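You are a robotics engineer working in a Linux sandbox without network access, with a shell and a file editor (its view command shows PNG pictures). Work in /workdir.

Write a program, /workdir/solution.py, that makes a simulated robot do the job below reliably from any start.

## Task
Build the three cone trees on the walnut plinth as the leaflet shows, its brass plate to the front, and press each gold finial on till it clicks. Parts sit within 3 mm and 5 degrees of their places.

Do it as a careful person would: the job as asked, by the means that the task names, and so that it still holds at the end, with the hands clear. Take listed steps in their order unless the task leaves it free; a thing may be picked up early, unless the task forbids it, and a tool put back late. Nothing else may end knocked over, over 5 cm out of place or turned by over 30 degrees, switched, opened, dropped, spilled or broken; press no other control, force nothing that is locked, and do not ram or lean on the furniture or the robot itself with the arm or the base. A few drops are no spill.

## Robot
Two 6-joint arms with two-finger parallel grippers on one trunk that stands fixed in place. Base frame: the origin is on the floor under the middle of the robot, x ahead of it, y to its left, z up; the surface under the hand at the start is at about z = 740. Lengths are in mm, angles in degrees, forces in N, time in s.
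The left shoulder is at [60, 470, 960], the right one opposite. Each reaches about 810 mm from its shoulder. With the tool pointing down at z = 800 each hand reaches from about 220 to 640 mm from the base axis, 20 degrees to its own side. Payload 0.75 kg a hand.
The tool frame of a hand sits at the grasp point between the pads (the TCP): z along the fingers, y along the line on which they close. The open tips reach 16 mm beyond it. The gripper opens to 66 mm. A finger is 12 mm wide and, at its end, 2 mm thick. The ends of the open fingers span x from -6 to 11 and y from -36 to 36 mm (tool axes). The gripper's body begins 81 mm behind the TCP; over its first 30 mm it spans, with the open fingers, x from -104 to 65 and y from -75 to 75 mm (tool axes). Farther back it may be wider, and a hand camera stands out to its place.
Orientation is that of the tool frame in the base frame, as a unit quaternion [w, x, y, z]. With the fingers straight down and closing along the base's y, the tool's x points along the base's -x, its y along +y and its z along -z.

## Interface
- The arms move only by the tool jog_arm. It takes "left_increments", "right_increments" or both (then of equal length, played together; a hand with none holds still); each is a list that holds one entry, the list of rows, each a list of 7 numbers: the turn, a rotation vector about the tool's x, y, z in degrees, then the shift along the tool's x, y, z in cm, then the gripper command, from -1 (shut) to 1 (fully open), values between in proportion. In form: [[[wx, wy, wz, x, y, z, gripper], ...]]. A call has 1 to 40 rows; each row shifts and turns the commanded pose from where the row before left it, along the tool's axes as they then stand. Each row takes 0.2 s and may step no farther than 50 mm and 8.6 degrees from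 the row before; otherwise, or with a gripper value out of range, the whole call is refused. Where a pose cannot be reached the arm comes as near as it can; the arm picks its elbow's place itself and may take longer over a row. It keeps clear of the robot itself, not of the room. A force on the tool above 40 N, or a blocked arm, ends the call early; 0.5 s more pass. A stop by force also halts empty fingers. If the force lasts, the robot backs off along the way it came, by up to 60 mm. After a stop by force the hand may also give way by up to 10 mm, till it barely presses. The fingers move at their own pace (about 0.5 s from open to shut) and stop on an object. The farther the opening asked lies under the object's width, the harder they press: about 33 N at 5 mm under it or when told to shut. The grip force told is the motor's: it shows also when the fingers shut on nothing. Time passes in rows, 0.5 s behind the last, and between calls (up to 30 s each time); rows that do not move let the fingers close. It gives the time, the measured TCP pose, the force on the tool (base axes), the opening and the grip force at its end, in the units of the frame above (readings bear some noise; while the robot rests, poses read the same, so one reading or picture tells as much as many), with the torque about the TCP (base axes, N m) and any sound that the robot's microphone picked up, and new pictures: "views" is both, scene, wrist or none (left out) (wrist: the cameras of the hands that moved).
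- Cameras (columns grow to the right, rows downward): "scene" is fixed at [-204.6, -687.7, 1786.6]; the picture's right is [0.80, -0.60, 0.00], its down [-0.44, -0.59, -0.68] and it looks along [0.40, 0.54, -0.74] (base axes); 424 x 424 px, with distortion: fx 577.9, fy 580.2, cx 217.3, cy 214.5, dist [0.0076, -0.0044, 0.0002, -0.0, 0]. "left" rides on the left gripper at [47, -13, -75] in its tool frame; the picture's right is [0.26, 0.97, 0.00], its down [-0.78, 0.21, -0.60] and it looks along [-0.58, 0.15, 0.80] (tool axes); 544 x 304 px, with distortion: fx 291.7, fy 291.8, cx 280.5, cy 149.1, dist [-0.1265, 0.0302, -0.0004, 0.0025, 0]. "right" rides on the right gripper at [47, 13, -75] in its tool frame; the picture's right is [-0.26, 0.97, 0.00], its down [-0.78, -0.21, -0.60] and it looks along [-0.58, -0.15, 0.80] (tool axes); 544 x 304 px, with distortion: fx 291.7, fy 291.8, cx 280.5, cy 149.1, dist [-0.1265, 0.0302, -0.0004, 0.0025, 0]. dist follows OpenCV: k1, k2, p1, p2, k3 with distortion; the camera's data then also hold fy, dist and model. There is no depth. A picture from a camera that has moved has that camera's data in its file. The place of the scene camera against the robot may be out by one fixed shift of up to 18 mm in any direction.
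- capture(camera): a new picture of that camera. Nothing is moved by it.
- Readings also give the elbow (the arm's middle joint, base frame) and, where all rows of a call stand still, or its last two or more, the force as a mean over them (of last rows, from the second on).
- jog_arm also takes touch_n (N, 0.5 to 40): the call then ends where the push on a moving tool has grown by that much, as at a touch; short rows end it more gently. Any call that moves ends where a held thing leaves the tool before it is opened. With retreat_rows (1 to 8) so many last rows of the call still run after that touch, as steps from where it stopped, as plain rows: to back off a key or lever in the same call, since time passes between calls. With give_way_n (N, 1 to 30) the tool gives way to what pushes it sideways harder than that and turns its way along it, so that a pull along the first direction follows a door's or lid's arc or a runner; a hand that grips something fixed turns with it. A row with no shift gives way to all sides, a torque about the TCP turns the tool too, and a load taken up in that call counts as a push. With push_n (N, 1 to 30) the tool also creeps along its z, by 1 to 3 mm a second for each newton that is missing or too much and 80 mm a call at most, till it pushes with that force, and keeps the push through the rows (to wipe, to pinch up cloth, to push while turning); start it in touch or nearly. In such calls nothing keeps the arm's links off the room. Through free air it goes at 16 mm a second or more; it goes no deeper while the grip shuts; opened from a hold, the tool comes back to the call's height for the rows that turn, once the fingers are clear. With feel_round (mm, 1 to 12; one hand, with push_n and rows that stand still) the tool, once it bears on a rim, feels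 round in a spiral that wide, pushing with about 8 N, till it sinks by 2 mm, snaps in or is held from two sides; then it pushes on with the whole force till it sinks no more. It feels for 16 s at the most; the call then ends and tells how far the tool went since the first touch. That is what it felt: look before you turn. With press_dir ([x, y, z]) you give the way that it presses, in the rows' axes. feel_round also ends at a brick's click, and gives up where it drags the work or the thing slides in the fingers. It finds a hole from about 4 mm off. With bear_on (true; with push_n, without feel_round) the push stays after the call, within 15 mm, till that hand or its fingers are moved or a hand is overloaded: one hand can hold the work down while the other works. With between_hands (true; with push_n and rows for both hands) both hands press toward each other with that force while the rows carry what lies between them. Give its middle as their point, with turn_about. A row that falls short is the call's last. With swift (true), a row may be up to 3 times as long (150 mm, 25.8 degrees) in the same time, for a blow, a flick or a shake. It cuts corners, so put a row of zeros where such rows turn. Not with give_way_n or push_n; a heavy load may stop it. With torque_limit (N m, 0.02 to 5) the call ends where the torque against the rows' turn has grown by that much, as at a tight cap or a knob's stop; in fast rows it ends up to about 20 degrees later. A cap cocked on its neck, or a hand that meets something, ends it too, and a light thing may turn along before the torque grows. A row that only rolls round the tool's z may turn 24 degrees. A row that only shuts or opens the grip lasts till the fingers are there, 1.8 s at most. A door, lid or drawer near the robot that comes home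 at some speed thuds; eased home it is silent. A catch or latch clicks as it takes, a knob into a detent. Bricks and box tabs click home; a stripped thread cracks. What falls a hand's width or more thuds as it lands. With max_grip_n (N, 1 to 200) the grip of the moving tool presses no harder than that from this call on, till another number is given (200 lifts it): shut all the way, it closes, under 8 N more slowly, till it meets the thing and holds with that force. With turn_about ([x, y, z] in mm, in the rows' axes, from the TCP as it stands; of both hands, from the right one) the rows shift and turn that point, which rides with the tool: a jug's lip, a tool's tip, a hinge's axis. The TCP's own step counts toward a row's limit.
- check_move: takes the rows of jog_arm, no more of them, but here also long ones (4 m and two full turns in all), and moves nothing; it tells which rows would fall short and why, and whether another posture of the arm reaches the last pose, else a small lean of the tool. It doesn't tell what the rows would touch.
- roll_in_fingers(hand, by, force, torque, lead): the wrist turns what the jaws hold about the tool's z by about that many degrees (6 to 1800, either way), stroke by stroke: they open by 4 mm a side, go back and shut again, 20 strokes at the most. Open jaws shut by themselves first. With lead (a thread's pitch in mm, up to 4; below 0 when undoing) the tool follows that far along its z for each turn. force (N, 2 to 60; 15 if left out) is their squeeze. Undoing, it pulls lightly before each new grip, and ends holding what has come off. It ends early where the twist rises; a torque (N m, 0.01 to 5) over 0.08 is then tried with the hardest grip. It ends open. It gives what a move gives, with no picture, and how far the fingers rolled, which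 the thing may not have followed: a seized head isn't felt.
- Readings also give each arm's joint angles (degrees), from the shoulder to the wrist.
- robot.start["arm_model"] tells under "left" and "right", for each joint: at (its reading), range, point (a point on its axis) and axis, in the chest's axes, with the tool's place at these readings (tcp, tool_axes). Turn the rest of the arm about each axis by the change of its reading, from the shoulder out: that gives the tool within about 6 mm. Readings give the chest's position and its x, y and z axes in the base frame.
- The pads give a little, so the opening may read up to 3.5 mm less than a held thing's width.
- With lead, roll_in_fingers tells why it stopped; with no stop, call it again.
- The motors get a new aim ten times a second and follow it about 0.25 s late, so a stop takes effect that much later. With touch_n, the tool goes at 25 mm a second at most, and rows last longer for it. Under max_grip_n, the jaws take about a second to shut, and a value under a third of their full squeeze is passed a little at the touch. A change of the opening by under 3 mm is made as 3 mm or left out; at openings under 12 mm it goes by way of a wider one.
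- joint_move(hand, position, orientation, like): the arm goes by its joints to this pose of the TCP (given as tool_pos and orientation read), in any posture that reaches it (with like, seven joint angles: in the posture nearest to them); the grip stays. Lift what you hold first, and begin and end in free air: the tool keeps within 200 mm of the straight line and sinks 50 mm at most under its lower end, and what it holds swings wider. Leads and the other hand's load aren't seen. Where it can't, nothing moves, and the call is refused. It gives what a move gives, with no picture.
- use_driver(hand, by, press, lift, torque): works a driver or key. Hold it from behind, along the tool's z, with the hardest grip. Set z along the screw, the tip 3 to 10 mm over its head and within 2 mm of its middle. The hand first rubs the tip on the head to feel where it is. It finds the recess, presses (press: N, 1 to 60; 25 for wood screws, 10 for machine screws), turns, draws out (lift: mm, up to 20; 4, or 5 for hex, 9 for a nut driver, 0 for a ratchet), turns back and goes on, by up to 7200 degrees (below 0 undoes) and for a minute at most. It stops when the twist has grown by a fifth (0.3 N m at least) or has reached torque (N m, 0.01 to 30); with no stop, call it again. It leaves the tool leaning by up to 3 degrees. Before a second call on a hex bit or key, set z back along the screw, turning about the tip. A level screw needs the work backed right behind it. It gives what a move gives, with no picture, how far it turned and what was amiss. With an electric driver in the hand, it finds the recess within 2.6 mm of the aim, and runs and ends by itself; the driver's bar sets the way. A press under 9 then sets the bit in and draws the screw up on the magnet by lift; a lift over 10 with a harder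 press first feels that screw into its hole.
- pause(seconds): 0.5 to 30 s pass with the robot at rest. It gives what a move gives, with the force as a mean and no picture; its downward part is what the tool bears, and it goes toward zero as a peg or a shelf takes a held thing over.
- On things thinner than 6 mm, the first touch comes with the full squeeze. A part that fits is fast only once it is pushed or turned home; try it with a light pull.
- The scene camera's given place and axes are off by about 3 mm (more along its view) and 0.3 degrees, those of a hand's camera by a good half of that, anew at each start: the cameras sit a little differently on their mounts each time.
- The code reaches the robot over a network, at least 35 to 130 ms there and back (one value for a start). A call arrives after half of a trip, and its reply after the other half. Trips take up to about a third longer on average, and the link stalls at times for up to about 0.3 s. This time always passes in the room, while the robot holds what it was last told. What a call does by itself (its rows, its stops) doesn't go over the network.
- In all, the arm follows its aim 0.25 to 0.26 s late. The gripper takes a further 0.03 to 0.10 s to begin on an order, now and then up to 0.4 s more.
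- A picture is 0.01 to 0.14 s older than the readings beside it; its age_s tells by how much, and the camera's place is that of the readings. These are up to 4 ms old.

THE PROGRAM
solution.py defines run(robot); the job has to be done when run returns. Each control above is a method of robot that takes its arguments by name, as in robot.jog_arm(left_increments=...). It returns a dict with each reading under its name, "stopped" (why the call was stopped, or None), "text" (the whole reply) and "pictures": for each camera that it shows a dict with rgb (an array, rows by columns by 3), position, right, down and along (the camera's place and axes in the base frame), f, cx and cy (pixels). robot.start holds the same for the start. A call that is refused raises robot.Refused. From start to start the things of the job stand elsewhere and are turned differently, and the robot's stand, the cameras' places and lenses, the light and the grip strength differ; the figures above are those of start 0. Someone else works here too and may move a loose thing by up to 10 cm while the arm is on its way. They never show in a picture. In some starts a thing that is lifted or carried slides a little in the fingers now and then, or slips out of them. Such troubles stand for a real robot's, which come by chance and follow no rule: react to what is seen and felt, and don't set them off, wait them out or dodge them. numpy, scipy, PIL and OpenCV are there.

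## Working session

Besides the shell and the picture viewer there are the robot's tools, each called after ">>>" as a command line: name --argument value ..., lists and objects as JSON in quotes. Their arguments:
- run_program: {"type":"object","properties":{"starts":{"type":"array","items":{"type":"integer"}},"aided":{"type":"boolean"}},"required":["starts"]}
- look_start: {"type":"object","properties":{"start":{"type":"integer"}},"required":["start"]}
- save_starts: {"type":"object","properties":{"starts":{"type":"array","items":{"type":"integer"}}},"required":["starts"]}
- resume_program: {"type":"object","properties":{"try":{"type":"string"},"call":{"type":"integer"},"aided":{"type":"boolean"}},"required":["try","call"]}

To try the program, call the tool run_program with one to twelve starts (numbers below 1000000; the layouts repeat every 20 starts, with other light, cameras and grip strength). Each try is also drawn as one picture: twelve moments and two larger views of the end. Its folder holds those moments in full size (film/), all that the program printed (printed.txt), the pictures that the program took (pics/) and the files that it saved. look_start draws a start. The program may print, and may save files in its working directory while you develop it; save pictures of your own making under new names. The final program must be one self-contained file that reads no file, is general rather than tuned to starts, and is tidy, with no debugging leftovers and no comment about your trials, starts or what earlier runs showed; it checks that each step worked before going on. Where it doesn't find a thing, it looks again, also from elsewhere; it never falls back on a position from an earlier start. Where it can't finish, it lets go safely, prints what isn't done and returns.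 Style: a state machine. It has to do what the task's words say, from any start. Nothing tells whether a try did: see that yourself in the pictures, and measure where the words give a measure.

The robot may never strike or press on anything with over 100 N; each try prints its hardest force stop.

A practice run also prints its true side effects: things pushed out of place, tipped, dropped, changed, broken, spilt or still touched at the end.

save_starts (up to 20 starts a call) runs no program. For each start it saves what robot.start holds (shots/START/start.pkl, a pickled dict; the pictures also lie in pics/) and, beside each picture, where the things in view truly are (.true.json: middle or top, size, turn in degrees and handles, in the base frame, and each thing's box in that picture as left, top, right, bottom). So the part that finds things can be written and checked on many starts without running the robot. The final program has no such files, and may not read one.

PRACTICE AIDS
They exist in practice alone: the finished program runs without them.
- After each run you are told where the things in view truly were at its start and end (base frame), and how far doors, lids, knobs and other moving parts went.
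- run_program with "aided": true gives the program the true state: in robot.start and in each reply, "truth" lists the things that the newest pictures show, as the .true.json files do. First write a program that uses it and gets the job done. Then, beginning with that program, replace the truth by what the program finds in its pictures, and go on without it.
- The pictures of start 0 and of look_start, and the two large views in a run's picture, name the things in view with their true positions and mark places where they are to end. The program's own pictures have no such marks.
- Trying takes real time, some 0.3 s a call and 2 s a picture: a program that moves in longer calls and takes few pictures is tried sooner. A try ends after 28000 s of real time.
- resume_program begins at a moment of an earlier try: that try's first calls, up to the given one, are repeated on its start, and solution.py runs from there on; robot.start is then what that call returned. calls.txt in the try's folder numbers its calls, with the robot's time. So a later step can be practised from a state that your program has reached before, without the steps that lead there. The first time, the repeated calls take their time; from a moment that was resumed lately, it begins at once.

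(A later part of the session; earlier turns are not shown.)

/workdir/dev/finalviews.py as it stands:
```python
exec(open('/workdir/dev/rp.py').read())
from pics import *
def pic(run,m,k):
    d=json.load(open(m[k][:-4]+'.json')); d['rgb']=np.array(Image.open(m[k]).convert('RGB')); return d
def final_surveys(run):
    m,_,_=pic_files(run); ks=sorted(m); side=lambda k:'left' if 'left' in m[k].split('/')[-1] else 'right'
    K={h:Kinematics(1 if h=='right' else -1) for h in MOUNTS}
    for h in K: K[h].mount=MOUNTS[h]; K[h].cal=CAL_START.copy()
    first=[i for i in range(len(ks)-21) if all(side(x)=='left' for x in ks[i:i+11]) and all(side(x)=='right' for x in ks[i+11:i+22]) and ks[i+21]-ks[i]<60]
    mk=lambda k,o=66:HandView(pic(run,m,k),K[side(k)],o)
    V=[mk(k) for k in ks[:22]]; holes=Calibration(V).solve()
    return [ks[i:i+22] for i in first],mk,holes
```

>>> run_program --starts '[992008,992009,992010,992011,992012,992013,992014,992015,992016,992017,992018,992019]'

```text
start 992008: the program ran to its end; ended at 1508 s after 1142 calls; force stops 0; side effects: none; picture: runs/067_start992008/film.png
truly, at the start (base frame, mm): wooden spool middle [448.0, 13.0, 763.0], turned 95.0 degrees; medium disc middle [240.0, 235.0, 756.0], turned -90.0 degrees; striped tree cone middle [359.0, -245.0, 796.0], turned 129.0 degrees; daisy collar middle [459.0, 401.0, 756.0], turned -84.0 degrees; long rod middle [490.0, 60.0, 842.0], turned -90.0 degrees; wooden spool middle [508.0, -146.0, 763.0], turned 153.0 degrees; large disc middle [519.0, 250.0, 756.0], turned -40.0 degrees; paisley tree cone middle [475.0, -265.0, 806.0], turned -20.0 degrees; daisy collar middle [311.0, 324.0, 756.0], turned -155.0 degrees; wooden spool middle [230.0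, -50.0, 763.0], turned -90.0 degrees; small disc middle [356.0, 209.0, 756.0], turned -107.0 degrees; brocade tree cone middle [259.0, -252.0, 786.0], turned -175.0 degrees; daisy collar middle [359.0, 446.0, 755.0], turned -39.0 degrees; gold finial middle [445.0, -380.0, 761.0], turned -90.0 degrees; gold finial middle [355.0, -363.0, 757.0], turned 135.0 degrees; gold finial middle [265.0, -380.0, 761.0], turned -90.0 degrees
truly, at the end (base frame, mm): medium disc middle [356.0, 93.0, 818.0], turned -26.0 degrees; striped tree cone middle [355.0, 94.0, 861.0], turned 71.0 degrees; daisy collar middle [355.0, -11.0, 883.0], turned -98.0 degrees; wooden spool middle [355.0, 93.0, 791.0], turned -136.0 degrees; large disc middle [354.0, -12.0, 818.0], turned 27.0 degrees; paisley tree cone middle [355.0, -11.0, 871.0], turned -12.0 degrees; daisy collar middle [355.0, 94.0, 863.0], turned -93.0 degrees; wooden spool middle [355.0, -117.0, 791.0], turned -112.0 degrees; small disc middle [354.0, -117.0, 818.0], turned -5.0 degrees; brocade tree cone middle [354.0, -117.0, 851.0], turned 131.0 degrees; daisy collar middle [354.0, -117.0, 843.0], turned -169.0 degrees; gold finial middle [354.0, -116.0, 908.0], turned -91.0 degrees; gold finial middle [356.0, 93.0, 928.0], turned 165.0 degrees; gold finial middle [354.0, -12.0, 948.0], turned -156.0 degrees
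trouble: the finial was not seen where it had been

start 992009: the program ran to its end; ended at 1421 s after 1043 calls; force stops 0; side effects: none; picture: runs/067_start992009/film.png
truly, at the start (base frame, mm): medium rod middle [540.0, 20.0, 832.0], turned -90.0 degrees; wooden spool middle [317.0, 225.0, 763.0], turned 140.0 degrees; medium disc middle [290.0, 335.0, 756.0], turned -90.0 degrees; striped tree cone middle [385.0, -176.0, 796.0], turned -1.0 degrees; daisy collar middle [554.0, 523.0, 756.0], turned -172.0 degrees; long rod middle [540.0, 160.0, 842.0], turned -90.0 degrees; wooden spool middle [544.0, 247.0, 763.0], turned 28.0 degrees; large disc middle [512.0, 408.0, 756.0], turned 12.0 degrees; paisley tree cone middle [525.0, -165.0, 806.0], turned -20.0 degrees; daisy collar middle [374.0, 436.0, 756.0], turned -179.0 degrees; short rod middle [540.0, 90.0, 822.0], turned -90.0 degrees; wooden spool middle [301.0, -76.0, 763.0], turned 168.0 degrees; small disc middle [399.0, 349.0, 756.0], turned -157.0 degrees; brocade tree cone middle [290.0, -165.0, 786.0], turned 50.0 degrees; daisy collar middle [451.0, 527.0, 756.0], turned 172.0 degrees; gold finial middle [405.0, -280.0, 761.0], turned -90.0 degrees
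truly, at the end (base frame, mm): medium disc middle [405.0, 193.0, 818.0], turned -49.0 degrees; striped tree cone middle [404.0, 192.0, 861.0], turned -75.0 degrees; daisy collar middle [405.0, -17.0, 843.0], turned 151.0 degrees; wooden spool middle [406.0, -17.0, 791.0], turned 15.0 degrees; large disc middle [405.0, 88.0, 818.0], turned 99.0 degrees; paisley tree cone middle [407.0, 88.0, 871.0], turned 95.0 degrees; daisy collar middle [404.0, 192.0, 863.0], turned 156.0 degrees; wooden spool middle [405.0, 193.0, 791.0], turned 148.0 degrees; small disc middle [405.0, -17.0, 818.0], turned -121.0 degrees; brocade tree cone middle [405.0, -17.0, 851.0], turned 56.0 degrees; daisy collar middle [407.0, 88.0, 883.0], turned -149.0 degrees; gold finial middle [405.0, 88.0, 948.0], turned 25.0 degrees; gold finial middle [406.0, -17.0, 908.0], turned -20.0 degrees; gold finial middle [405.0, 193.0, 928.0], turned -8.0 degrees
trouble: the finial was not seen where it had been

start 992010: the program ran to its end; ended at 1513 s after 1133 calls; force stops 0; side effects: none; picture: runs/067_start992010/film.png
truly, at the start (base frame, mm): medium rod middle [540.0, -30.0, 832.0], turned -90.0 degrees; wooden spool middle [497.0, 22.0, 763.0], turned 2.0 degrees; medium disc middle [290.0, 285.0, 756.0], turned -90.0 degrees; striped tree cone middle [405.0, -215.0, 796.0], turned -90.0 degrees; daisy collar middle [520.0, 377.0, 756.0], turned 20.0 degrees; long rod middle [540.0, 110.0, 842.0], turned -90.0 degrees; wooden spool middle [301.0, 165.0, 763.0], turned 30.0 degrees; large disc middle [499.0, 282.0, 756.0], turned -167.0 degrees; paisley tree cone middle [525.0, -215.0, 806.0], turned -20.0 degrees; daisy collar middle [431.0, 434.0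, 756.0], turned 26.0 degrees; short rod middle [540.0, 40.0, 822.0], turned -90.0 degrees; wooden spool middle [569.0, -113.0, 763.0], turned -141.0 degrees; small disc middle [391.0, 330.0, 756.0], turned -173.0 degrees; brocade tree cone middle [290.0, -215.0, 786.0], turned 50.0 degrees; daisy collar middle [305.0, 410.0, 756.0], turned -90.0 degrees; gold finial middle [495.0, -330.0, 761.0], turned -90.0 degrees
truly, at the end (base frame, mm): wooden spool middle [405.0, 144.0, 791.0], turned -146.0 degrees; medium disc middle [405.0, 144.0, 818.0], turned -50.0 degrees; striped tree cone middle [405.0, 143.0, 861.0], turned 149.0 degrees; paisley tree cone middle [404.0, 38.0, 871.0], turned -20.0 degrees; daisy collar middle [404.0, 38.0, 883.0], turned 6.0 degrees; daisy collar middle [405.0, 143.0, 863.0], turned -32.0 degrees; gold finial middle [405.0, 144.0, 928.0], turned 176.0 degrees
trouble: the large disc was not seen where it had been

start 992011: the program ran to its end; ended at 1269 s after 994 calls; force stops 0; side effects: none; picture: runs/067_start992011/film.png
truly, at the start (base frame, mm): medium rod middle [490.0, 20.0, 832.0], turned -90.0 degrees; wooden spool middle [451.0, 185.0, 763.0], turned -167.0 degrees; medium disc middle [240.0, 335.0, 756.0], turned -90.0 degrees; striped tree cone middle [355.0, -165.0, 796.0], turned -90.0 degrees; daisy collar middle [455.0, 435.0, 756.0], turned -165.0 degrees; long rod middle [490.0, 160.0, 842.0], turned -90.0 degrees; wooden spool middle [443.0, -14.0, 763.0], turned -94.0 degrees; large disc middle [470.0, 335.0, 756.0], turned -90.0 degrees; paisley tree cone middle [457.0, -152.0, 806.0], turned -63.0 degrees; daisy collar middle [471.0, 545.0, 755.0], turned -111.0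 degrees; short rod middle [490.0, 90.0, 822.0], turned -90.0 degrees; wooden spool middle [264.0, 27.0, 763.0], turned 0.0 degrees; small disc middle [352.0, 379.0, 756.0], turned -145.0 degrees; brocade tree cone middle [240.0, -165.0, 786.0], turned 50.0 degrees; daisy collar middle [254.0, 494.0, 756.0], turned 99.0 degrees; gold finial middle [444.0, -266.0, 757.0], turned -157.0 degrees
truly, at the end (base frame, mm): wooden spool middle [355.0, 193.0, 791.0], turned 13.0 degrees; medium disc middle [355.0, 193.0, 818.0], turned -23.0 degrees; striped tree cone middle [354.0, 193.0, 861.0], turned -36.0 degrees; daisy collar middle [354.0, 193.0, 863.0], turned 103.0 degrees; wooden spool middle [355.0, -18.0, 791.0], turned -7.0 degrees; large disc middle [355.0, 87.0, 818.0], turned -171.0 degrees; paisley tree cone middle [355.0, 86.0, 871.0], turned -9.0 degrees; daisy collar middle [354.0, -19.0, 843.0], turned 109.0 degrees; small disc middle [355.0, -18.0, 818.0], turned 104.0 degrees; brocade tree cone middle [354.0, -19.0, 851.0], turned 61.0 degrees; daisy collar middle [355.0, 86.0, 883.0], turned -75.0 degrees; gold finial middle [355.0, 193.0, 928.0], turned 119.0 degrees; gold finial middle [355.0, -17.0, 908.0], turned -24.0 degrees; gold finial middle [355.0, 88.0, 948.0], turned 168.0 degrees
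trouble: the short rod did not go all the way down

start 992012: the program ran to its end; ended at 1213 s after 771 calls; force stops 0; side effects: none; picture: runs/067_start992012/film.png
truly, at the start (base frame, mm): medium rod middle [490.0, -80.0, 832.0], turned -90.0 degrees; wooden spool middle [230.0, 90.0, 763.0], turned -90.0 degrees; medium disc middle [270.0, 209.0, 756.0], turned 106.0 degrees; striped tree cone middle [355.0, -265.0, 796.0], turned -90.0 degrees; daisy collar middle [472.0, 365.0, 756.0], turned -176.0 degrees; long rod middle [490.0, 60.0, 842.0], turned -90.0 degrees; wooden spool middle [446.0, -37.0, 763.0], turned 155.0 degrees; large disc middle [508.0, 269.0, 756.0], turned -21.0 degrees; paisley tree cone middle [475.0, -265.0, 806.0], turned -20.0 degrees; daisy collar middle [368.0, 428.0, 756.0], turned -28.0 degrees; short rod middle [490.0, -10.0, 822.0], turned -90.0 degrees; wooden spool middle [274.0, -41.0, 763.0], turned 87.0 degrees; small disc middle [378.0, 206.0, 756.0], turned -101.0 degrees; brocade tree cone middle [240.0, -265.0, 786.0], turned 50.0 degrees; daisy collar middle [267.0, 398.0, 756.0], turned -171.0 degrees; gold finial middle [432.0, -371.0, 757.0], turned -52.0 degrees
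truly, at the end (base frame, mm): medium rod middle [356.0, 97.0, 838.0], turned -147.0 degrees; wooden spool middle [356.0, 96.0, 791.0], turned 172.0 degrees; medium disc middle [270.0, 209.0, 756.0], turned 106.0 degrees; striped tree cone middle [355.0, -265.0, 796.0], turned -90.0 degrees; daisy collar middle [472.0, 365.0, 756.0], turned -176.0 degrees; long rod middle [359.0, -10.0, 848.0], turned -124.0 degrees; large disc middle [358.0, -9.0, 818.0], turned -93.0 degrees; paisley tree cone middle [475.0, -265.0, 806.0], turned -20.0 degrees; daisy collar middle [368.0, 428.0, 756.0], turned -28.0 degrees; short rod middle [356.0, -114.0, 828.0], turned -147.0 degrees; wooden spool middle [356.0, -113.0, 791.0], turned -153.0 degrees; small disc middle [378.0, 206.0, 756.0], turned -101.0 degrees; brocade tree cone middle [240.0, -265.0, 786.0], turned 50.0 degrees; daisy collar middle [267.0, 398.0, 756.0], turned -171.0 degrees; gold finial middle [432.0, -371.0, 757.0], turned -52.0 degrees; gold finial middle [355.0, -380.0, 761.0], turned -90.0 degrees
trouble: the spool did not go on
trouble: a disc was not found
trouble: a disc was not found
trouble: the medium disc was not seen where it had been
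trouble: a disc was not found
trouble: a disc was not found
trouble: the small disc was not seen where it had been
not done: the right tree lacks small disc, brocade cone, collar, finial
not done: the middle tree lacks paisley cone, collar, finial
not done: the left tree lacks medium disc, striped cone, collar, finial

start 992013: the program ran to its end; ended at 1300 s after 976 calls; force stops 0; side effects: none; picture: runs/067_start992013/film.png
truly, at the start (base frame, mm): medium rod middle [490.0, -30.0, 832.0], turned -90.0 degrees; wooden spool middle [329.0, 248.0, 763.0], turned 86.0 degrees; medium disc middle [240.0, 285.0, 756.0], turned -90.0 degrees; striped tree cone middle [363.0, -228.0, 796.0], turned -40.0 degrees; daisy collar middle [518.0, 409.0, 756.0], turned 69.0 degrees; long rod middle [490.0, 110.0, 842.0], turned -90.0 degrees; wooden spool middle [439.0, 109.0, 763.0], turned -22.0 degrees; large disc middle [470.0, 285.0, 756.0], turned -90.0 degrees; paisley tree cone middle [475.0, -215.0, 806.0], turned -20.0 degrees; daisy collar middle [419.0, 442.0, 756.0], turned -15.0 degrees; short rod middle [490.0, 40.0, 822.0], turned -90.0 degrees; wooden spool middle [265.0, 74.0, 763.0], turned -100.0 degrees; small disc middle [334.0, 339.0, 756.0], turned -159.0 degrees; brocade tree cone middle [240.0, -215.0, 786.0], turned 50.0 degrees; daisy collar middle [316.0, 486.0, 756.0], turned 129.0 degrees; gold finial middle [432.0, -340.0, 757.0], turned 30.0 degrees
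truly, at the end (base frame, mm): wooden spool middle [355.0, 40.0, 791.0], turned -104.0 degrees; medium disc middle [355.0, 145.0, 818.0], turned -29.0 degrees; striped tree cone middle [355.0, 145.0, 861.0], turned 105.0 degrees; daisy collar middle [356.0, -65.0, 843.0], turned -34.0 degrees; wooden spool middle [355.0, 145.0, 791.0], turned 153.0 degrees; large disc middle [355.0, 40.0, 818.0], turned -173.0 degrees; paisley tree cone middle [355.0, 40.0, 871.0], turned 46.0 degrees; daisy collar middle [355.0, 145.0, 863.0], turned -57.0 degrees; wooden spool middle [356.0, -65.0, 791.0], turned -94.0 degrees; small disc middle [356.0, -66.0, 818.0], turned 96.0 degrees; brocade tree cone middle [356.0, -65.0, 851.0], turned 98.0 degrees; daisy collar middle [355.0, 40.0, 883.0], turned -9.0 degrees; gold finial middle [354.0, 145.0, 928.0], turned 157.0 degrees; gold finial middle [356.0, -65.0, 908.0], turned 6.0 degrees; gold finial middle [355.0, 40.0, 948.0], turned 60.0 degrees
trouble: the fingers missed the medium disc

start 992014: the program ran to its end; ended at 1264 s after 969 calls; force stops 0; side effects: none; picture: runs/067_start992014/film.png
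truly, at the start (base frame, mm): medium rod middle [490.0, -80.0, 832.0], turned -90.0 degrees; wooden spool middle [230.0, 90.0, 763.0], turned -90.0 degrees; medium disc middle [240.0, 235.0, 756.0], turned -90.0 degrees; striped tree cone middle [355.0, -265.0, 796.0], turned -90.0 degrees; daisy collar middle [499.0, 374.0, 756.0], turned 83.0 degrees; long rod middle [490.0, 60.0, 842.0], turned -90.0 degrees; wooden spool middle [440.0, -43.0, 763.0], turned 93.0 degrees; large disc middle [521.0, 257.0, 756.0], turned -129.0 degrees; paisley tree cone middle [463.0, -256.0, 806.0], turned 1.0 degrees; daisy collar middle [362.0, 423.0, 756.0], turned 155.0 degrees; short rod middle [490.0, -10.0, 822.0], turned -90.0 degrees; wooden spool middle [260.0, 161.0, 763.0], turned -28.0 degrees; small disc middle [359.0, 219.0, 756.0], turned 95.0 degrees; brocade tree cone middle [240.0, -265.0, 786.0], turned 50.0 degrees; daisy collar middle [267.0, 401.0, 756.0], turned 120.0 degrees; gold finial middle [445.0, -380.0, 761.0], turned -90.0 degrees
truly, at the end (base frame, mm): wooden spool middle [354.0, 94.0, 791.0], turned 167.0 degrees; daisy collar middle [354.0, -10.0, 883.0], turned 3.0 degrees; wooden spool middle [355.0, -10.0, 791.0], turned -56.0 degrees; large disc middle [355.0, -11.0, 818.0], turned 159.0 degrees; paisley tree cone middle [354.0, -10.0, 871.0], turned 7.0 degrees; wooden spool middle [355.0, -115.0, 791.0], turned -3.0 degrees; small disc middle [354.0, -116.0, 818.0], turned 40.0 degrees; brocade tree cone middle [355.0, -115.0, 851.0], turned 1.0 degrees; daisy collar middle [355.0, -115.0, 843.0], turned -32.0 degrees; gold finial middle [355.0, -116.0, 908.0], turned -134.0 degrees

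start 992015: the program ran to its end; ended at 1556 s after 1119 calls; force stops 0; side effects: none; picture: runs/067_start992015/film.png
truly, at the start (base frame, mm): medium rod middle [540.0, -30.0, 832.0], turned -90.0 degrees; wooden spool middle [323.0, 129.0, 763.0], turned 0.0 degrees; medium disc middle [290.0, 285.0, 756.0], turned -90.0 degrees; striped tree cone middle [406.0, -226.0, 796.0], turned -99.0 degrees; daisy collar middle [540.0, 365.0, 756.0], turned -133.0 degrees; long rod middle [540.0, 110.0, 842.0], turned -90.0 degrees; wooden spool middle [280.0, 70.0, 763.0], turned -90.0 degrees; large disc middle [523.0, 258.0, 756.0], turned -117.0 degrees; paisley tree cone middle [537.0, -238.0, 806.0], turned 38.0 degrees; daisy collar middle [433.0, 477.0, 756.0], turned 19.0 degrees; short rod middle [540.0, 40.0, 822.0], turned -90.0 degrees; wooden spool middle [316.0, -69.0, 763.0], turned 38.0 degrees; small disc middle [414.0, 315.0, 756.0], turned -98.0 degrees; brocade tree cone middle [290.0, -215.0, 786.0], turned 50.0 degrees; daisy collar middle [337.0, 456.0, 756.0], turned -7.0 degrees; gold finial middle [495.0, -330.0, 761.0], turned -90.0 degrees
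truly, at the end (base frame, mm): wooden spool middle [404.0, -65.0, 791.0], turned 62.0 degrees; medium disc middle [404.0, 145.0, 818.0], turned 136.0 degrees; striped tree cone middle [404.0, 145.0, 861.0], turned 99.0 degrees; daisy collar middle [403.0, -65.0, 843.0], turned 140.0 degrees; wooden spool middle [404.0, 40.0, 791.0], turned 150.0 degrees; paisley tree cone middle [404.0, 41.0, 871.0], turned 32.0 degrees; daisy collar middle [404.0, 145.0, 863.0], turned -48.0 degrees; wooden spool middle [404.0, 145.0, 791.0], turned -14.0 degrees; small disc middle [404.0, -65.0, 818.0], turned 162.0 degrees; brocade tree cone middle [403.0, -65.0, 851.0], turned 2.0 degrees; daisy collar middle [404.0, 41.0, 883.0], turned -125.0 degrees; gold finial middle [404.0, 40.0, 948.0], turned -95.0 degrees; gold finial middle [404.0, -65.0, 908.0], turned -127.0 degrees
trouble: the paisley cone was not seen where it had been
trouble: the striped cone has turned in the fingers
trouble: the striped cone has slid in the fingers

start 992016: the program ran to its end; ended at 1397 s after 1007 calls; force stops 0; side effects: none; picture: runs/067_start992016/film.png
truly, at the start (base frame, mm): medium rod middle [490.0, -30.0, 832.0], turned -90.0 degrees; wooden spool middle [251.0, 212.0, 763.0], turned -29.0 degrees; medium disc middle [240.0, 285.0, 756.0], turned -90.0 degrees; striped tree cone middle [367.0, -199.0, 796.0], turned 43.0 degrees; daisy collar middle [493.0, 486.0, 756.0], turned 18.0 degrees; long rod middle [490.0, 110.0, 842.0], turned -90.0 degrees; wooden spool middle [261.0, 102.0, 763.0], turned -19.0 degrees; large disc middle [472.0, 330.0, 756.0], turned 97.0 degrees; paisley tree cone middle [475.0, -215.0, 806.0], turned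 -20.0 degrees; daisy collar middle [378.0, 373.0, 756.0], turned -47.0 degrees; short rod middle [490.0, 40.0, 822.0], turned -90.0 degrees; small disc middle [340.0, 275.0, 756.0], turned 29.0 degrees; brocade tree cone middle [277.0, -216.0, 786.0], turned 2.0 degrees; daisy collar middle [339.0, 477.0, 756.0], turned 13.0 degrees; gold finial middle [440.0, -347.0, 757.0], turned -104.0 degrees; gold finial middle [355.0, -330.0, 761.0], turned -90.0 degrees
truly, at the end (base frame, mm): medium disc middle [354.0, 144.0, 818.0], turned 37.0 degrees; striped tree cone middle [354.0, 145.0, 861.0], turned -28.0 degrees; daisy collar middle [354.0, -66.0, 843.0], turned 0.0 degrees; wooden spool middle [355.0, -66.0, 791.0], turned -18.0 degrees; large disc middle [354.0, 39.0, 818.0], turned -180.0 degrees; paisley tree cone middle [354.0, 40.0, 871.0], turned -25.0 degrees; daisy collar middle [354.0, 145.0, 863.0], turned 43.0 degrees; wooden spool middle [354.0, 145.0, 791.0], turned -90.0 degrees; small disc middle [355.0, -66.0, 818.0], turned 72.0 degrees; brocade tree cone middle [354.0, -66.0, 851.0], turned -40.0 degrees; daisy collar middle [354.0, 40.0, 883.0], turned 54.0 degrees; gold finial middle [354.0, 145.0, 928.0], turned 97.0 degrees; gold finial middle [354.0, -65.0, 908.0], turned -126.0 degrees; gold finial middle [354.0, 40.0, 948.0], turned -145.0 degrees
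trouble: the fingers missed the small disc

start 992017: the program ran to its end; ended at 1258 s after 929 calls; force stops 0; side effects: none; picture: runs/067_start992017/film.png
truly, at the start (base frame, mm): medium rod middle [490.0, -80.0, 832.0], turned -90.0 degrees; wooden spool middle [258.0, 80.0, 763.0], turned -2.0 degrees; medium disc middle [266.0, 207.0, 756.0], turned 93.0 degrees; striped tree cone middle [353.0, -285.0, 796.0], turned 127.0 degrees; daisy collar middle [305.0, 310.0, 756.0], turned -127.0 degrees; long rod middle [490.0, 60.0, 842.0], turned -90.0 degrees; wooden spool middle [460.0, 103.0, 763.0], turned -153.0 degrees; large disc middle [472.0, 214.0, 756.0], turned -34.0 degrees; paisley tree cone middle [480.0, -291.0, 806.0], turned -121.0 degrees; daisy collar middle [277.0, 431.0, 756.0], turned -77.0 degrees; short rod middle [490.0, -10.0, 822.0], turned -90.0 degrees; wooden spool middle [251.0, -115.0, 763.0], turned 160.0 degrees; small disc middle [459.0, 445.0, 755.0], turned 124.0 degrees; brocade tree cone middle [240.0, -265.0, 786.0], turned 50.0 degrees; daisy collar middle [366.0, 222.0, 756.0], turned 7.0 degrees; gold finial middle [445.0, -380.0, 761.0], turned -90.0 degrees
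truly, at the end (base frame, mm): medium disc middle [354.0, 94.0, 818.0], turned 140.0 degrees; striped tree cone middle [354.0, 93.0, 861.0], turned -120.0 degrees; daisy collar middle [354.0, 93.0, 863.0], turned 136.0 degrees; large disc middle [355.0, -11.0, 818.0], turned -112.0 degrees; paisley tree cone middle [353.0, -12.0, 871.0], turned -55.0 degrees; daisy collar middle [354.0, -116.0, 843.0], turned 151.0 degrees; wooden spool middle [354.0, -116.0, 791.0], turned -123.0 degrees; small disc middle [354.0, -116.0, 818.0], turned -9.0 degrees; brocade tree cone middle [354.0, -116.0, 851.0], turned 104.0 degrees; daisy collar middle [353.0, -12.0, 883.0], turned -78.0 degrees; gold finial middle [354.0, -116.0, 908.0], turned -8.0 degrees; gold finial middle [355.0, 94.0, 928.0], turned 141.0 degrees; gold finial middle [354.0, -11.0, 948.0], turned 127.0 degrees

start 992018: the program ran to its end; ended at 1342 s after 1022 calls; force stops 0; side effects: none; picture: runs/067_start992018/film.png
truly, at the start (base frame, mm): medium rod middle [540.0, -180.0, 832.0], turned -90.0 degrees; wooden spool middle [298.0, -12.0, 763.0], turned -123.0 degrees; medium disc middle [290.0, 135.0, 756.0], turned -90.0 degrees; striped tree cone middle [390.0, -354.0, 796.0], turned 175.0 degrees; daisy collar middle [512.0, 317.0, 756.0], turned 101.0 degrees; long rod middle [540.0, -40.0, 842.0], turned -90.0 degrees; wooden spool middle [306.0, -213.0, 763.0], turned -20.0 degrees; large disc middle [535.0, 174.0, 756.0], turned -83.0 degrees; paisley tree cone middle [538.0, -356.0, 806.0], turned -34.0 degrees; daisy collar middle [422.0, 292.0, 756.0], turned -70.0 degrees; short rod middle [540.0, -110.0, 822.0], turned -90.0 degrees; wooden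 spool middle [280.0, -150.0, 763.0], turned -90.0 degrees; small disc middle [379.0, 178.0, 756.0], turned 127.0 degrees; brocade tree cone middle [290.0, -365.0, 786.0], turned 50.0 degrees; daisy collar middle [328.0, 283.0, 756.0], turned 131.0 degrees; gold finial middle [495.0, -480.0, 761.0], turned -90.0 degrees
truly, at the end (base frame, mm): wooden spool middle [402.0, -5.0, 791.0], turned -103.0 degrees; medium disc middle [402.0, -4.0, 818.0], turned -114.0 degrees; striped tree cone middle [402.0, -5.0, 861.0], turned -119.0 degrees; daisy collar middle [402.0, -108.0, 883.0], turned -21.0 degrees; wooden spool middle [403.0, -214.0, 791.0], turned 148.0 degrees; large disc middle [402.0, -108.0, 818.0], turned -94.0 degrees; paisley tree cone middle [402.0, -108.0, 871.0], turned 14.0 degrees; daisy collar middle [402.0, -5.0, 863.0], turned -45.0 degrees; wooden spool middle [403.0, -108.0, 791.0], turned -6.0 degrees; small disc middle [403.0, -214.0, 818.0], turned 52.0 degrees; brocade tree cone middle [402.0, -215.0, 851.0], turned 92.0 degrees; daisy collar middle [402.0, -215.0, 843.0], turned 107.0 degrees; gold finial middle [403.0, -214.0, 908.0], turned -18.0 degrees

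start 992019: the program ran to its end; ended at 1238 s after 925 calls; force stops 0; side effects: none; picture: runs/067_start992019/film.png
truly, at the start (base frame, mm): medium rod middle [540.0, -130.0, 832.0], turned -90.0 degrees; wooden spool middle [537.0, 109.0, 763.0], turned -38.0 degrees; medium disc middle [290.0, 185.0, 756.0], turned -90.0 degrees; striped tree cone middle [405.0, -315.0, 796.0], turned -90.0 degrees; daisy collar middle [545.0, 331.0, 756.0], turned -127.0 degrees; long rod middle [540.0, 10.0, 842.0], turned -90.0 degrees; wooden spool middle [280.0, -30.0, 763.0], turned -90.0 degrees; large disc middle [540.0, 195.0, 756.0], turned -72.0 degrees; paisley tree cone middle [525.0, -315.0, 806.0], turned -20.0 degrees; daisy collar middle [422.0, 355.0, 756.0], turned 135.0 degrees; short rod middle [540.0, -60.0, 822.0], turned -90.0 degrees; wooden spool middle [313.0, -140.0, 763.0], turned -33.0 degrees; small disc middle [393.0, 253.0, 756.0], turned -45.0 degrees; brocade tree cone middle [290.0, -315.0, 786.0], turned 50.0 degrees; daisy collar middle [313.0, 370.0, 756.0], turned 155.0 degrees; gold finial middle [481.0, -417.0, 757.0], turned -177.0 degrees
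truly, at the end (base frame, mm): wooden spool middle [404.0, -60.0, 791.0], turned 65.0 degrees; medium disc middle [403.0, 45.0, 818.0], turned -146.0 degrees; striped tree cone middle [402.0, 46.0, 861.0], turned -132.0 degrees; daisy collar middle [402.0, 46.0, 863.0], turned 179.0 degrees; wooden spool middle [404.0, -165.0, 791.0], turned -96.0 degrees; large disc middle [404.0, -60.0, 818.0], turned -104.0 degrees; paisley tree cone middle [404.0, -60.0, 871.0], turned 4.0 degrees; daisy collar middle [403.0, -166.0, 843.0], turned -1.0 degrees; wooden spool middle [403.0, 46.0, 791.0], turned 3.0 degrees; small disc middle [404.0, -165.0, 818.0], turned -146.0 degrees; brocade tree cone middle [403.0, -166.0, 851.0], turned 20.0 degrees; daisy collar middle [404.0, -60.0, 883.0], turned -15.0 degrees; gold finial middle [404.0, -60.0, 948.0], turned 145.0 degrees; gold finial middle [404.0, -165.0, 908.0], turned -101.0 degrees; gold finial middle [403.0, 45.0, 928.0], turned 160.0 degrees
```

```bash
cd /workdir && cmp solution.py tmp/solution_067.py; cat src/46_find*; cat dev/endcheck.py
```

```text
# ----------------------------------------------------------------------------- finding parts

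class Plan:
    """Top-down maps of a patch of the table, put together from several pictures."""

    CELL = 2.0

    def __init__(self, views, low, high):
        self.views = views
        xs, ys = (np.arange(a, b, self.CELL) for a, b in zip(low, high))
        self.grid = np.stack(np.meshgrid(xs, ys, [0.0], indexing="ij"), -1)[:, :, 0]
        self.levels = {}

    def level(self, height):
        """Mean edge directions, as doubled angles, on a level plane."""
        if height not in self.levels:
            coarse, size = self.grid[::4, ::4] + height * UP, self.grid.shape[1::-1]
            edges, weights = 0.0, 0.0
            cells = np.stack(np.meshgrid(np.arange(size[0]), np.arange(size[1])), -1).astype(np.float32) / 4
            for view in self.views:
                near = np.clip(400 / np.linalg.norm(coarse - view.eye, axis=-1), 0, 1.3) ** 3
                seen = cv2.erode((view.sees(coarse) * near).astype(np.float32), np.ones((3, 3)))
                weight = cv2.remap(seen, cells, None, cv2.INTER_LINEAR)[..., None]
                uv = cv2.remap(view.project(coarse).astype(np.float32), cells, None, cv2.INTER_LINEAR)
                light = cv2.remap(view.light, uv, None, cv2.INTER_LINEAR)
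                dx, dy = (cv2.Sobel(light, -1, i, 1 - i, scale=0.125) for i in (0, 1))
                xx, yy, xy = ((a * b).sum(2) for a, b in ((dx, dx), (dy, dy), (dx, dy)))
                floor = (0.12 * cv2.remap(view.level, uv, None, cv2.INTER_LINEAR)) ** 2 + 1e-9
                edges = edges + weight * np.dstack([xx - yy, 2 * xy]) / (xx + yy + floor)[..., None]
                weights = weights + weight
            self.levels[height] = edges / (weights + 0.5)
        return self.levels[height]

    def match(self, corners, height):
        """How well a closed, level outline about each cell lies on edges."""
        reach = int(np.abs(corners).max() / self.CELL) + 4
        kernel, total = np.zeros((2 * reach + 1, 2 * reach + 1, 2)), 0.0
        for a, b in zip(corners, np.roll(corners, -1, 0)):
            length, twice = np.linalg.norm(b - a), 2 * np.arctan2(*(b - a)[1::-1])
            count = int(2 * length) + 1
            cells = np.rint((a + np.outer((np.arange(count) + 0.5) / count, b - a)) / self.CELL).astype(int) + reach
            np.add.at(kernel, (cells[:, 0], cells[:, 1]), -length / count * np.array([np.cos(twice), np.sin(twice)]))
            total += length
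        kernel, edges = cv2.GaussianBlur(kernel, (0, 0), 0.5) / total, self.level(height)
        return sum(cv2.filter2D(edges[..., k], -1, kernel[..., k], borderType=cv2.BORDER_CONSTANT) for k in (0, 1))

    def best_turn(self, corners, height, angles):
        """For each cell the best match of an outline turned by one of the angles, and that angle."""
        best, turns = -np.inf, 0.0
        for angle in angles:
            scores = self.match(corners @ about(2, angle).T, height)
            best, turns = np.maximum(best, scores), np.where(scores > best, angle, turns)
        return best, turns

    def peaks(self, scores, count, apart=10.0):
        size = 2 * int(apart / self.CELL) + 1
        tops = scores >= cv2.dilate(scores, np.ones((size, size)))
        order = np.argsort(-scores[tops])[:count]
        return [tuple(cell) for cell in np.argwhere(tops)[order]]


def rectangle(depth, width):
    return np.array([[-1, -1, 0], [1, -1, 0], [1, 1, 0], [-1, 1, 0]]) * [depth / 2, width / 2, 0]


TABLE_TOP = 738.0
BOARD_TOP = 746.0
STANDING = (2.0, 2.0, 0.3, 0.3, 0.3, 0.0)
TILTED = (2.5, 2.5, 2.0, 3.5, 3.5, 0.0)
LYING = (1.5, 1.5, 0.5, 1.0, 1.0, 6.0)
TABLE_AREA = (180.0, -640.0), (780.0, 640.0)
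LEAST_MATCH = {"spool": 0.42, "disc": 0.42, "cone": 0.4, "collar": 0.3, "finial": 0.3}
LEAST_SUPPORT = {"rod": 0.28, "spool": 0.38, "disc": 0.38, "cone": 0.4, "collar": 0.3, "finial": 0.38}


def nearest_views(views, point, count=6):
    return sorted((view for view in views if view.sees(point)), key=lambda view: np.linalg.norm(view.eye - point))[:count]


def gold(view, points, middle):
    """How golden (0 to 1) points look: gold has far less blue than what lies round the middle."""
    light = sample(view.light, view.project(np.vstack([middle + 26 * RING, points])))
    blue = light[:, 2] / (light.sum(1) + 0.003)
    return np.clip(1 - blue[len(RING):] / np.median(blue[:len(RING)]), 0, 1)


def finial_pose(standing, views):
    """A finial stands, unless its gold spike shows beside the ball."""
    ball = standing.at(BALL)
    axes = heading(np.arange(0, 360, 7.5))
    golden, counts = 0.0, 0.5
    for view in views:
        spikes = ball + 14.5 * axes
        clear = view.sees(spikes) & (np.linalg.norm(np.cross(spikes - ball, unit(ball - view.eye)), axis=1) > 12.8)
        golden, counts = golden + clear * gold(view, spikes, ball), counts + clear
    if np.max(golden / counts) < 0.35:
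        return standing
    axis = unit(np.maximum(golden / counts - 0.25, 0) ** 2 @ axes)
    return Pose(ball - BALL * axis, axis)


def fit_finial(standing, views, spread):
    """The pose of a finial whose ball is about where a standing one's would be, and its support."""
    standing, _ = fit_pose(BALL_SHAPE, standing, views, spread)
    if not views or np.mean([gold(view, standing.at(BALL) + 6 * RING, standing.at(BALL)) for view in views]) < 0.5:
        return standing, 0.0
    guess = finial_pose(standing, views)
    if guess is standing:
        return fit_pose(FINIAL, standing, views, STANDING, BALL)
    pose, support = fit_pose(FINIAL, guess, views, LYING, BALL)
    # What looks like the spike may be the side of a ball that lies a little farther that way.
    guesses = [Pose(guess.at(BALL + 2) - BALL * axis, axis) for axis in about(2, np.arange(90, 271, 45)) @ guess.axis]
    turned, better = best_fit(FINIAL, guesses, views, (2, 2, 0.5, 1, 1, 12), BALL)
    return (turned, better) if better > support + 0.1 else (pose, support)


def resting_pose(kind, spot, views, board):
    """The way that a part rests with its top over a spot, and how well the pictures bear it out."""
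    shape, spot = kind.shape, spot * [1, 1, 0]
    local = (spot - board.middle) @ board.rot
    beyond = np.abs(local[:2]) - board.half[:2]
    outward = board.rot[:, beyond.argmax()] * np.sign(local[beyond.argmax()])
    views = nearest_views(views, spot + (BOARD_TOP + shape.height / 2) * UP)
    if kind.role == "finial":
        return fit_finial(Pose(spot + (BOARD_TOP if beyond.max() < 0 else TABLE_TOP) * UP), views, STANDING)
    fits = []
    if beyond.max() < 3:
        fits.append(fit_pose(shape, Pose(spot + BOARD_TOP * UP), views, STANDING))
    if beyond.max() > shape.radius - 3:
        fits.append(fit_pose(shape, Pose(spot + TABLE_TOP * UP), views, STANDING))
    if 0 < beyond.max() < shape.radius + 12:
        axis = unit(UP + outward * 8 / (1.4 * shape.radius + 5))
        guess = Pose(spot + (BOARD_TOP - 2.5) * UP - shape.height * axis * [1, 1, 0], axis)
        fits.append(fit_pose(shape, guess, views, TILTED, shape.height))
    return max(fits, key=lambda fit: fit[1])


def ring_match(plan, kind, floor):
    return np.mean([plan.match(radius * RING, floor + height) for radius, height in kind.rings], 0)


def find_upright(plan, kind, board, known, wanted):
    """Up to so many further parts of a kind that stand (finials may lie) clear of the known ones."""
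    scores = ring_match(plan, kind, BOARD_TOP)
    found = []
    for cell in plan.peaks(scores, 14):
        spot = plan.grid[cell] + (BOARD_TOP + 10) * UP
        if len(found) == wanted or scores[cell] < LEAST_MATCH[kind.role]:
            break
        if any(thing.distance(spot) < min(kind.shape.radius - 6, 10) for thing in known + found):
            continue
        pose, support = resting_pose(kind, spot, plan.views, board)
        if support > LEAST_SUPPORT[kind.role]:
            found.append(Part(kind, pose))
    return found


def overlaps(part, things):
    return (gaps(part.surface(), things) < 1).mean() > 0.55 or gaps(part.middle(), things) < 1


def fallen_guesses(plan, kind):
    """Poses, upright or lying and at any level up to the plinth's, with their outlines' matches; the best first."""
    shape, guesses = kind.shape, []
    side = np.array([[z - shape.height / 2, r, 0] for r, z in shape.outline])
    angles = np.arange(0, 360 if kind.taper else 180, 600 / shape.height)
    if kind.role == "rod":
        angles = angles[np.abs(angles % 90 - 45) < 41]  # The edges of board and table look like rods.
    for floor in (BOARD_TOP - 3, BOARD_TOP + 12, PLINTH_TOP):
        if kind.rings:
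            scores = ring_match(plan, kind, floor)
            guesses += [(scores[cell], Pose(plan.grid[cell] + floor * UP)) for cell in plan.peaks(scores, 30)]
        if kind.role in ("rod", "spool", "cone"):
            level = kind.lying(floor * UP, 0).at(shape.height / 2)[2]
            scores, turns = plan.best_turn(np.vstack([side, side[::-1] * [1, -1, 1]]), level, angles)
            guesses += [(scores[cell], kind.lying(plan.grid[cell] + floor * UP, turns[cell]))
                        for cell in plan.peaks(scores, 30, 20)]
    return sorted(guesses, key=lambda guess: -guess[0])


def find_fallen(plan, kind, known):
    """A part of that kind wherever it has come to rest, in a list of one or none."""
    shape, middle, is_rod, fits = kind.shape, kind.shape.height / 2, kind.role == "rod", []
    spread = np.append([3, 3, 5], np.array([1, 1, 0.5]) * min(9, 300 / middle))
    guesses = (guess for match, guess in fallen_guesses(plan, kind)
               if match > 0.52 * is_rod and not overlaps(Part(kind, guess), known))
    for guess in itertools.islice(guesses, 16):
        views = nearest_views(plan.views, guess.at(middle))
        if kind.role == "finial":
            fits.append(fit_finial(guess, views, (2, 2, 4, 0, 0, 0)))
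            continue
        pose = fit_pose(shape, guess, views, spread, middle)[0]
        for pose in [pose] + [Pose(pose.at(shape.height), -pose.axis)] * is_rod:
            fits.append(fit_pose(shape, pose, views, spread / 2, middle))
    fits = sorted((fit for fit in fits if fit[1] > (0.3 if is_rod else 0.41)), key=lambda fit: -fit[1])
    return [part for part in (Part(kind, pose) for pose, _ in fits) if not overlaps(part, known)][:1]


def find_board(plan):
    """The board under the parts, by the three edges that the robot's stand cannot hide."""
    scores, angles = plan.best_turn(rectangle(380, 900)[[0, 1, 2, 3, 2, 1]], BOARD_TOP, np.arange(-6, 6.1, 0.5))
    cell = plan.peaks(scores, 1)[0]
    return Block(plan.grid[cell] + (BOARD_TOP - 4) * UP, (380, 900, 8), about(2, angles[cell]))


def find_plinth(plan, last):
    """The plinth's holes, by the outline of its top; it is turned about as it was last seen."""
    was = np.degrees(np.arctan2(last.rot[1, 0], last.rot[0, 0]))
    scores, angles = plan.best_turn(rectangle(90, 320), PLINTH_TOP, was + np.arange(-30, 30.1, 0.75))
    cell = plan.peaks(scores, 1)[0]
    if scores[cell] < 0.3:
        raise Trouble("the plinth was not found")
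    middle, across = PLINTH_FACE.height / 2, heading(angles[cell] + 90)
    guess = Pose(plan.grid[cell] + PLINTH_TOP * UP - middle * across, across)
    pose, _ = fit_pose(PLINTH_FACE, guess, plan.views, (1.2, 1.2, 0.2, 0, 0, 0.5), middle)
    return pose.at(middle) + np.outer([-1, 0, 1], HOLE_PITCH * pose.axis)


def find_rack(plan, plinth):
    """The rack in which the rods come."""
    scores, angles = plan.best_turn(rectangle(30, 200), BOARD_TOP + 25, np.arange(-20.0, 21))
    scores[plinth.distance(plan.grid + PLINTH_TOP * UP) < 15] = 0
    cell = plan.peaks(scores, 1)[0]
    if scores[cell] < 0.4:
        raise Trouble("the rack was not found")
    return Block(plan.grid[cell] + (BOARD_TOP + 12.5) * UP, (32, 202, 25), about(2, angles[cell]))


def find_rods(plan, rack, kinds):
    """Those of the rods that stand in the rack."""
    fits = []
    for offset in (-70, 0, 70):
        guess = Pose(rack.middle + offset * rack.rot[:, 1] - 12.5 * UP)
        views = nearest_views(plan.views, guess.at(135), 8)
        fits.append([fit_pose(kind.shape, guess, views, (2, 2, 0.2, 0.7, 0.7, 0)) for kind in kinds])
    orders = itertools.permutations(range(3), len(kinds))
    order = max(orders, key=lambda slots: sum(fits[s][i][1] for i, s in enumerate(slots)))
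    return [Part(kinds[i], fits[s][i][0]) for i, s in enumerate(order) if fits[s][i][1] > LEAST_SUPPORT["rod"]]


def find_leaflet(plan, rack):
    """The leaflet on its stand, which leans back behind the rack."""
    scores, angles = plan.best_turn(rectangle(0, 420), TABLE_TOP, np.arange(-25.0, 26))
    behind = plan.grid - rack.middle
    scores[(behind[..., 0] < 75) | (behind[..., 0] > 200) | (np.abs(behind[..., 1]) > 200)] = 0
    cell = plan.peaks(scores, 1)[0]
    rot = about(2, angles[cell]) @ about(1, 22)
    return Block(plan.grid[cell] + TABLE_TOP * UP + rot @ [48, 0, 160], (100, 520, 360), rot)
import sys; sys.path.insert(0,'/workdir/dev')
exec(open('/workdir/dev/finalviews.py').read())
rows=[]
for run in sys.argv[2:]:
    surveys,mk,holes=final_surveys(run)
    m,_,_=pic_files(run); ks=sorted(m)[-22:]
    V=[mk(k) for k in ks]
    H=np.array(holes[:3])*[1,1,0]+PLINTH_TOP*UP; across=unit(H[2]-H[0])
    last=Block(H[1]-14*UP,(98,328,28),np.column_stack([np.cross(across,UP),across,UP]))
    plan=Plan(V,*TABLE_AREA); H2=find_plinth(plan,last)
    yaw=lambda H:np.degrees(np.arctan2(-(H[2]-H[0])[0],(H[2]-H[0])[1]))
    print(run,'plinth moved',np.round(H2[1]-H[1],1)[:2],'yaw',round(yaw(H),1),'->',round(yaw(H2),1))
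    for t in range(3):
        kinds=[s[t] for s in LEAFLET]; f=tree_fits(plan,H2[t],kinds)
        g=Pose(H2[t]+kinds[5].seat*UP); p,s=fit_pose(FINIAL,g,nearest_views(V,g.at(12),8),(2.2,2.2,2,2,2,0),BALL)
        print('  tree',t,' '.join(f"{k.role} {np.round((q.at(k.shape.height/2)-H2[t])[:2],1)} s{s_:.2f}" for k,(q,s_) in list(zip(kinds,f))[3:5]),'collar dz',round(f[4][0].foot[2]-H2[t][2]-kinds[4].seat,1),'| finial',np.round(p.at(15)-g.at(15),1),'tilt',round(angle_between(p.axis,UP),1),f's{s:.2f}')
    pts=np.vstack([H2+170*UP,H2])
    best=sorted(V,key=lambda v:-(v.sees(pts).sum()+2*(1-abs(unit(v.eye-H2[1]-100*UP)[2]))))[:2]
    rows.append(np.hstack([cv2.putText(v.rgb.copy(),run,(5,18),0,0.6,(255,255,0),2) for v in best]))
Image.fromarray(np.vstack(rows)).save(sys.argv[1])
```

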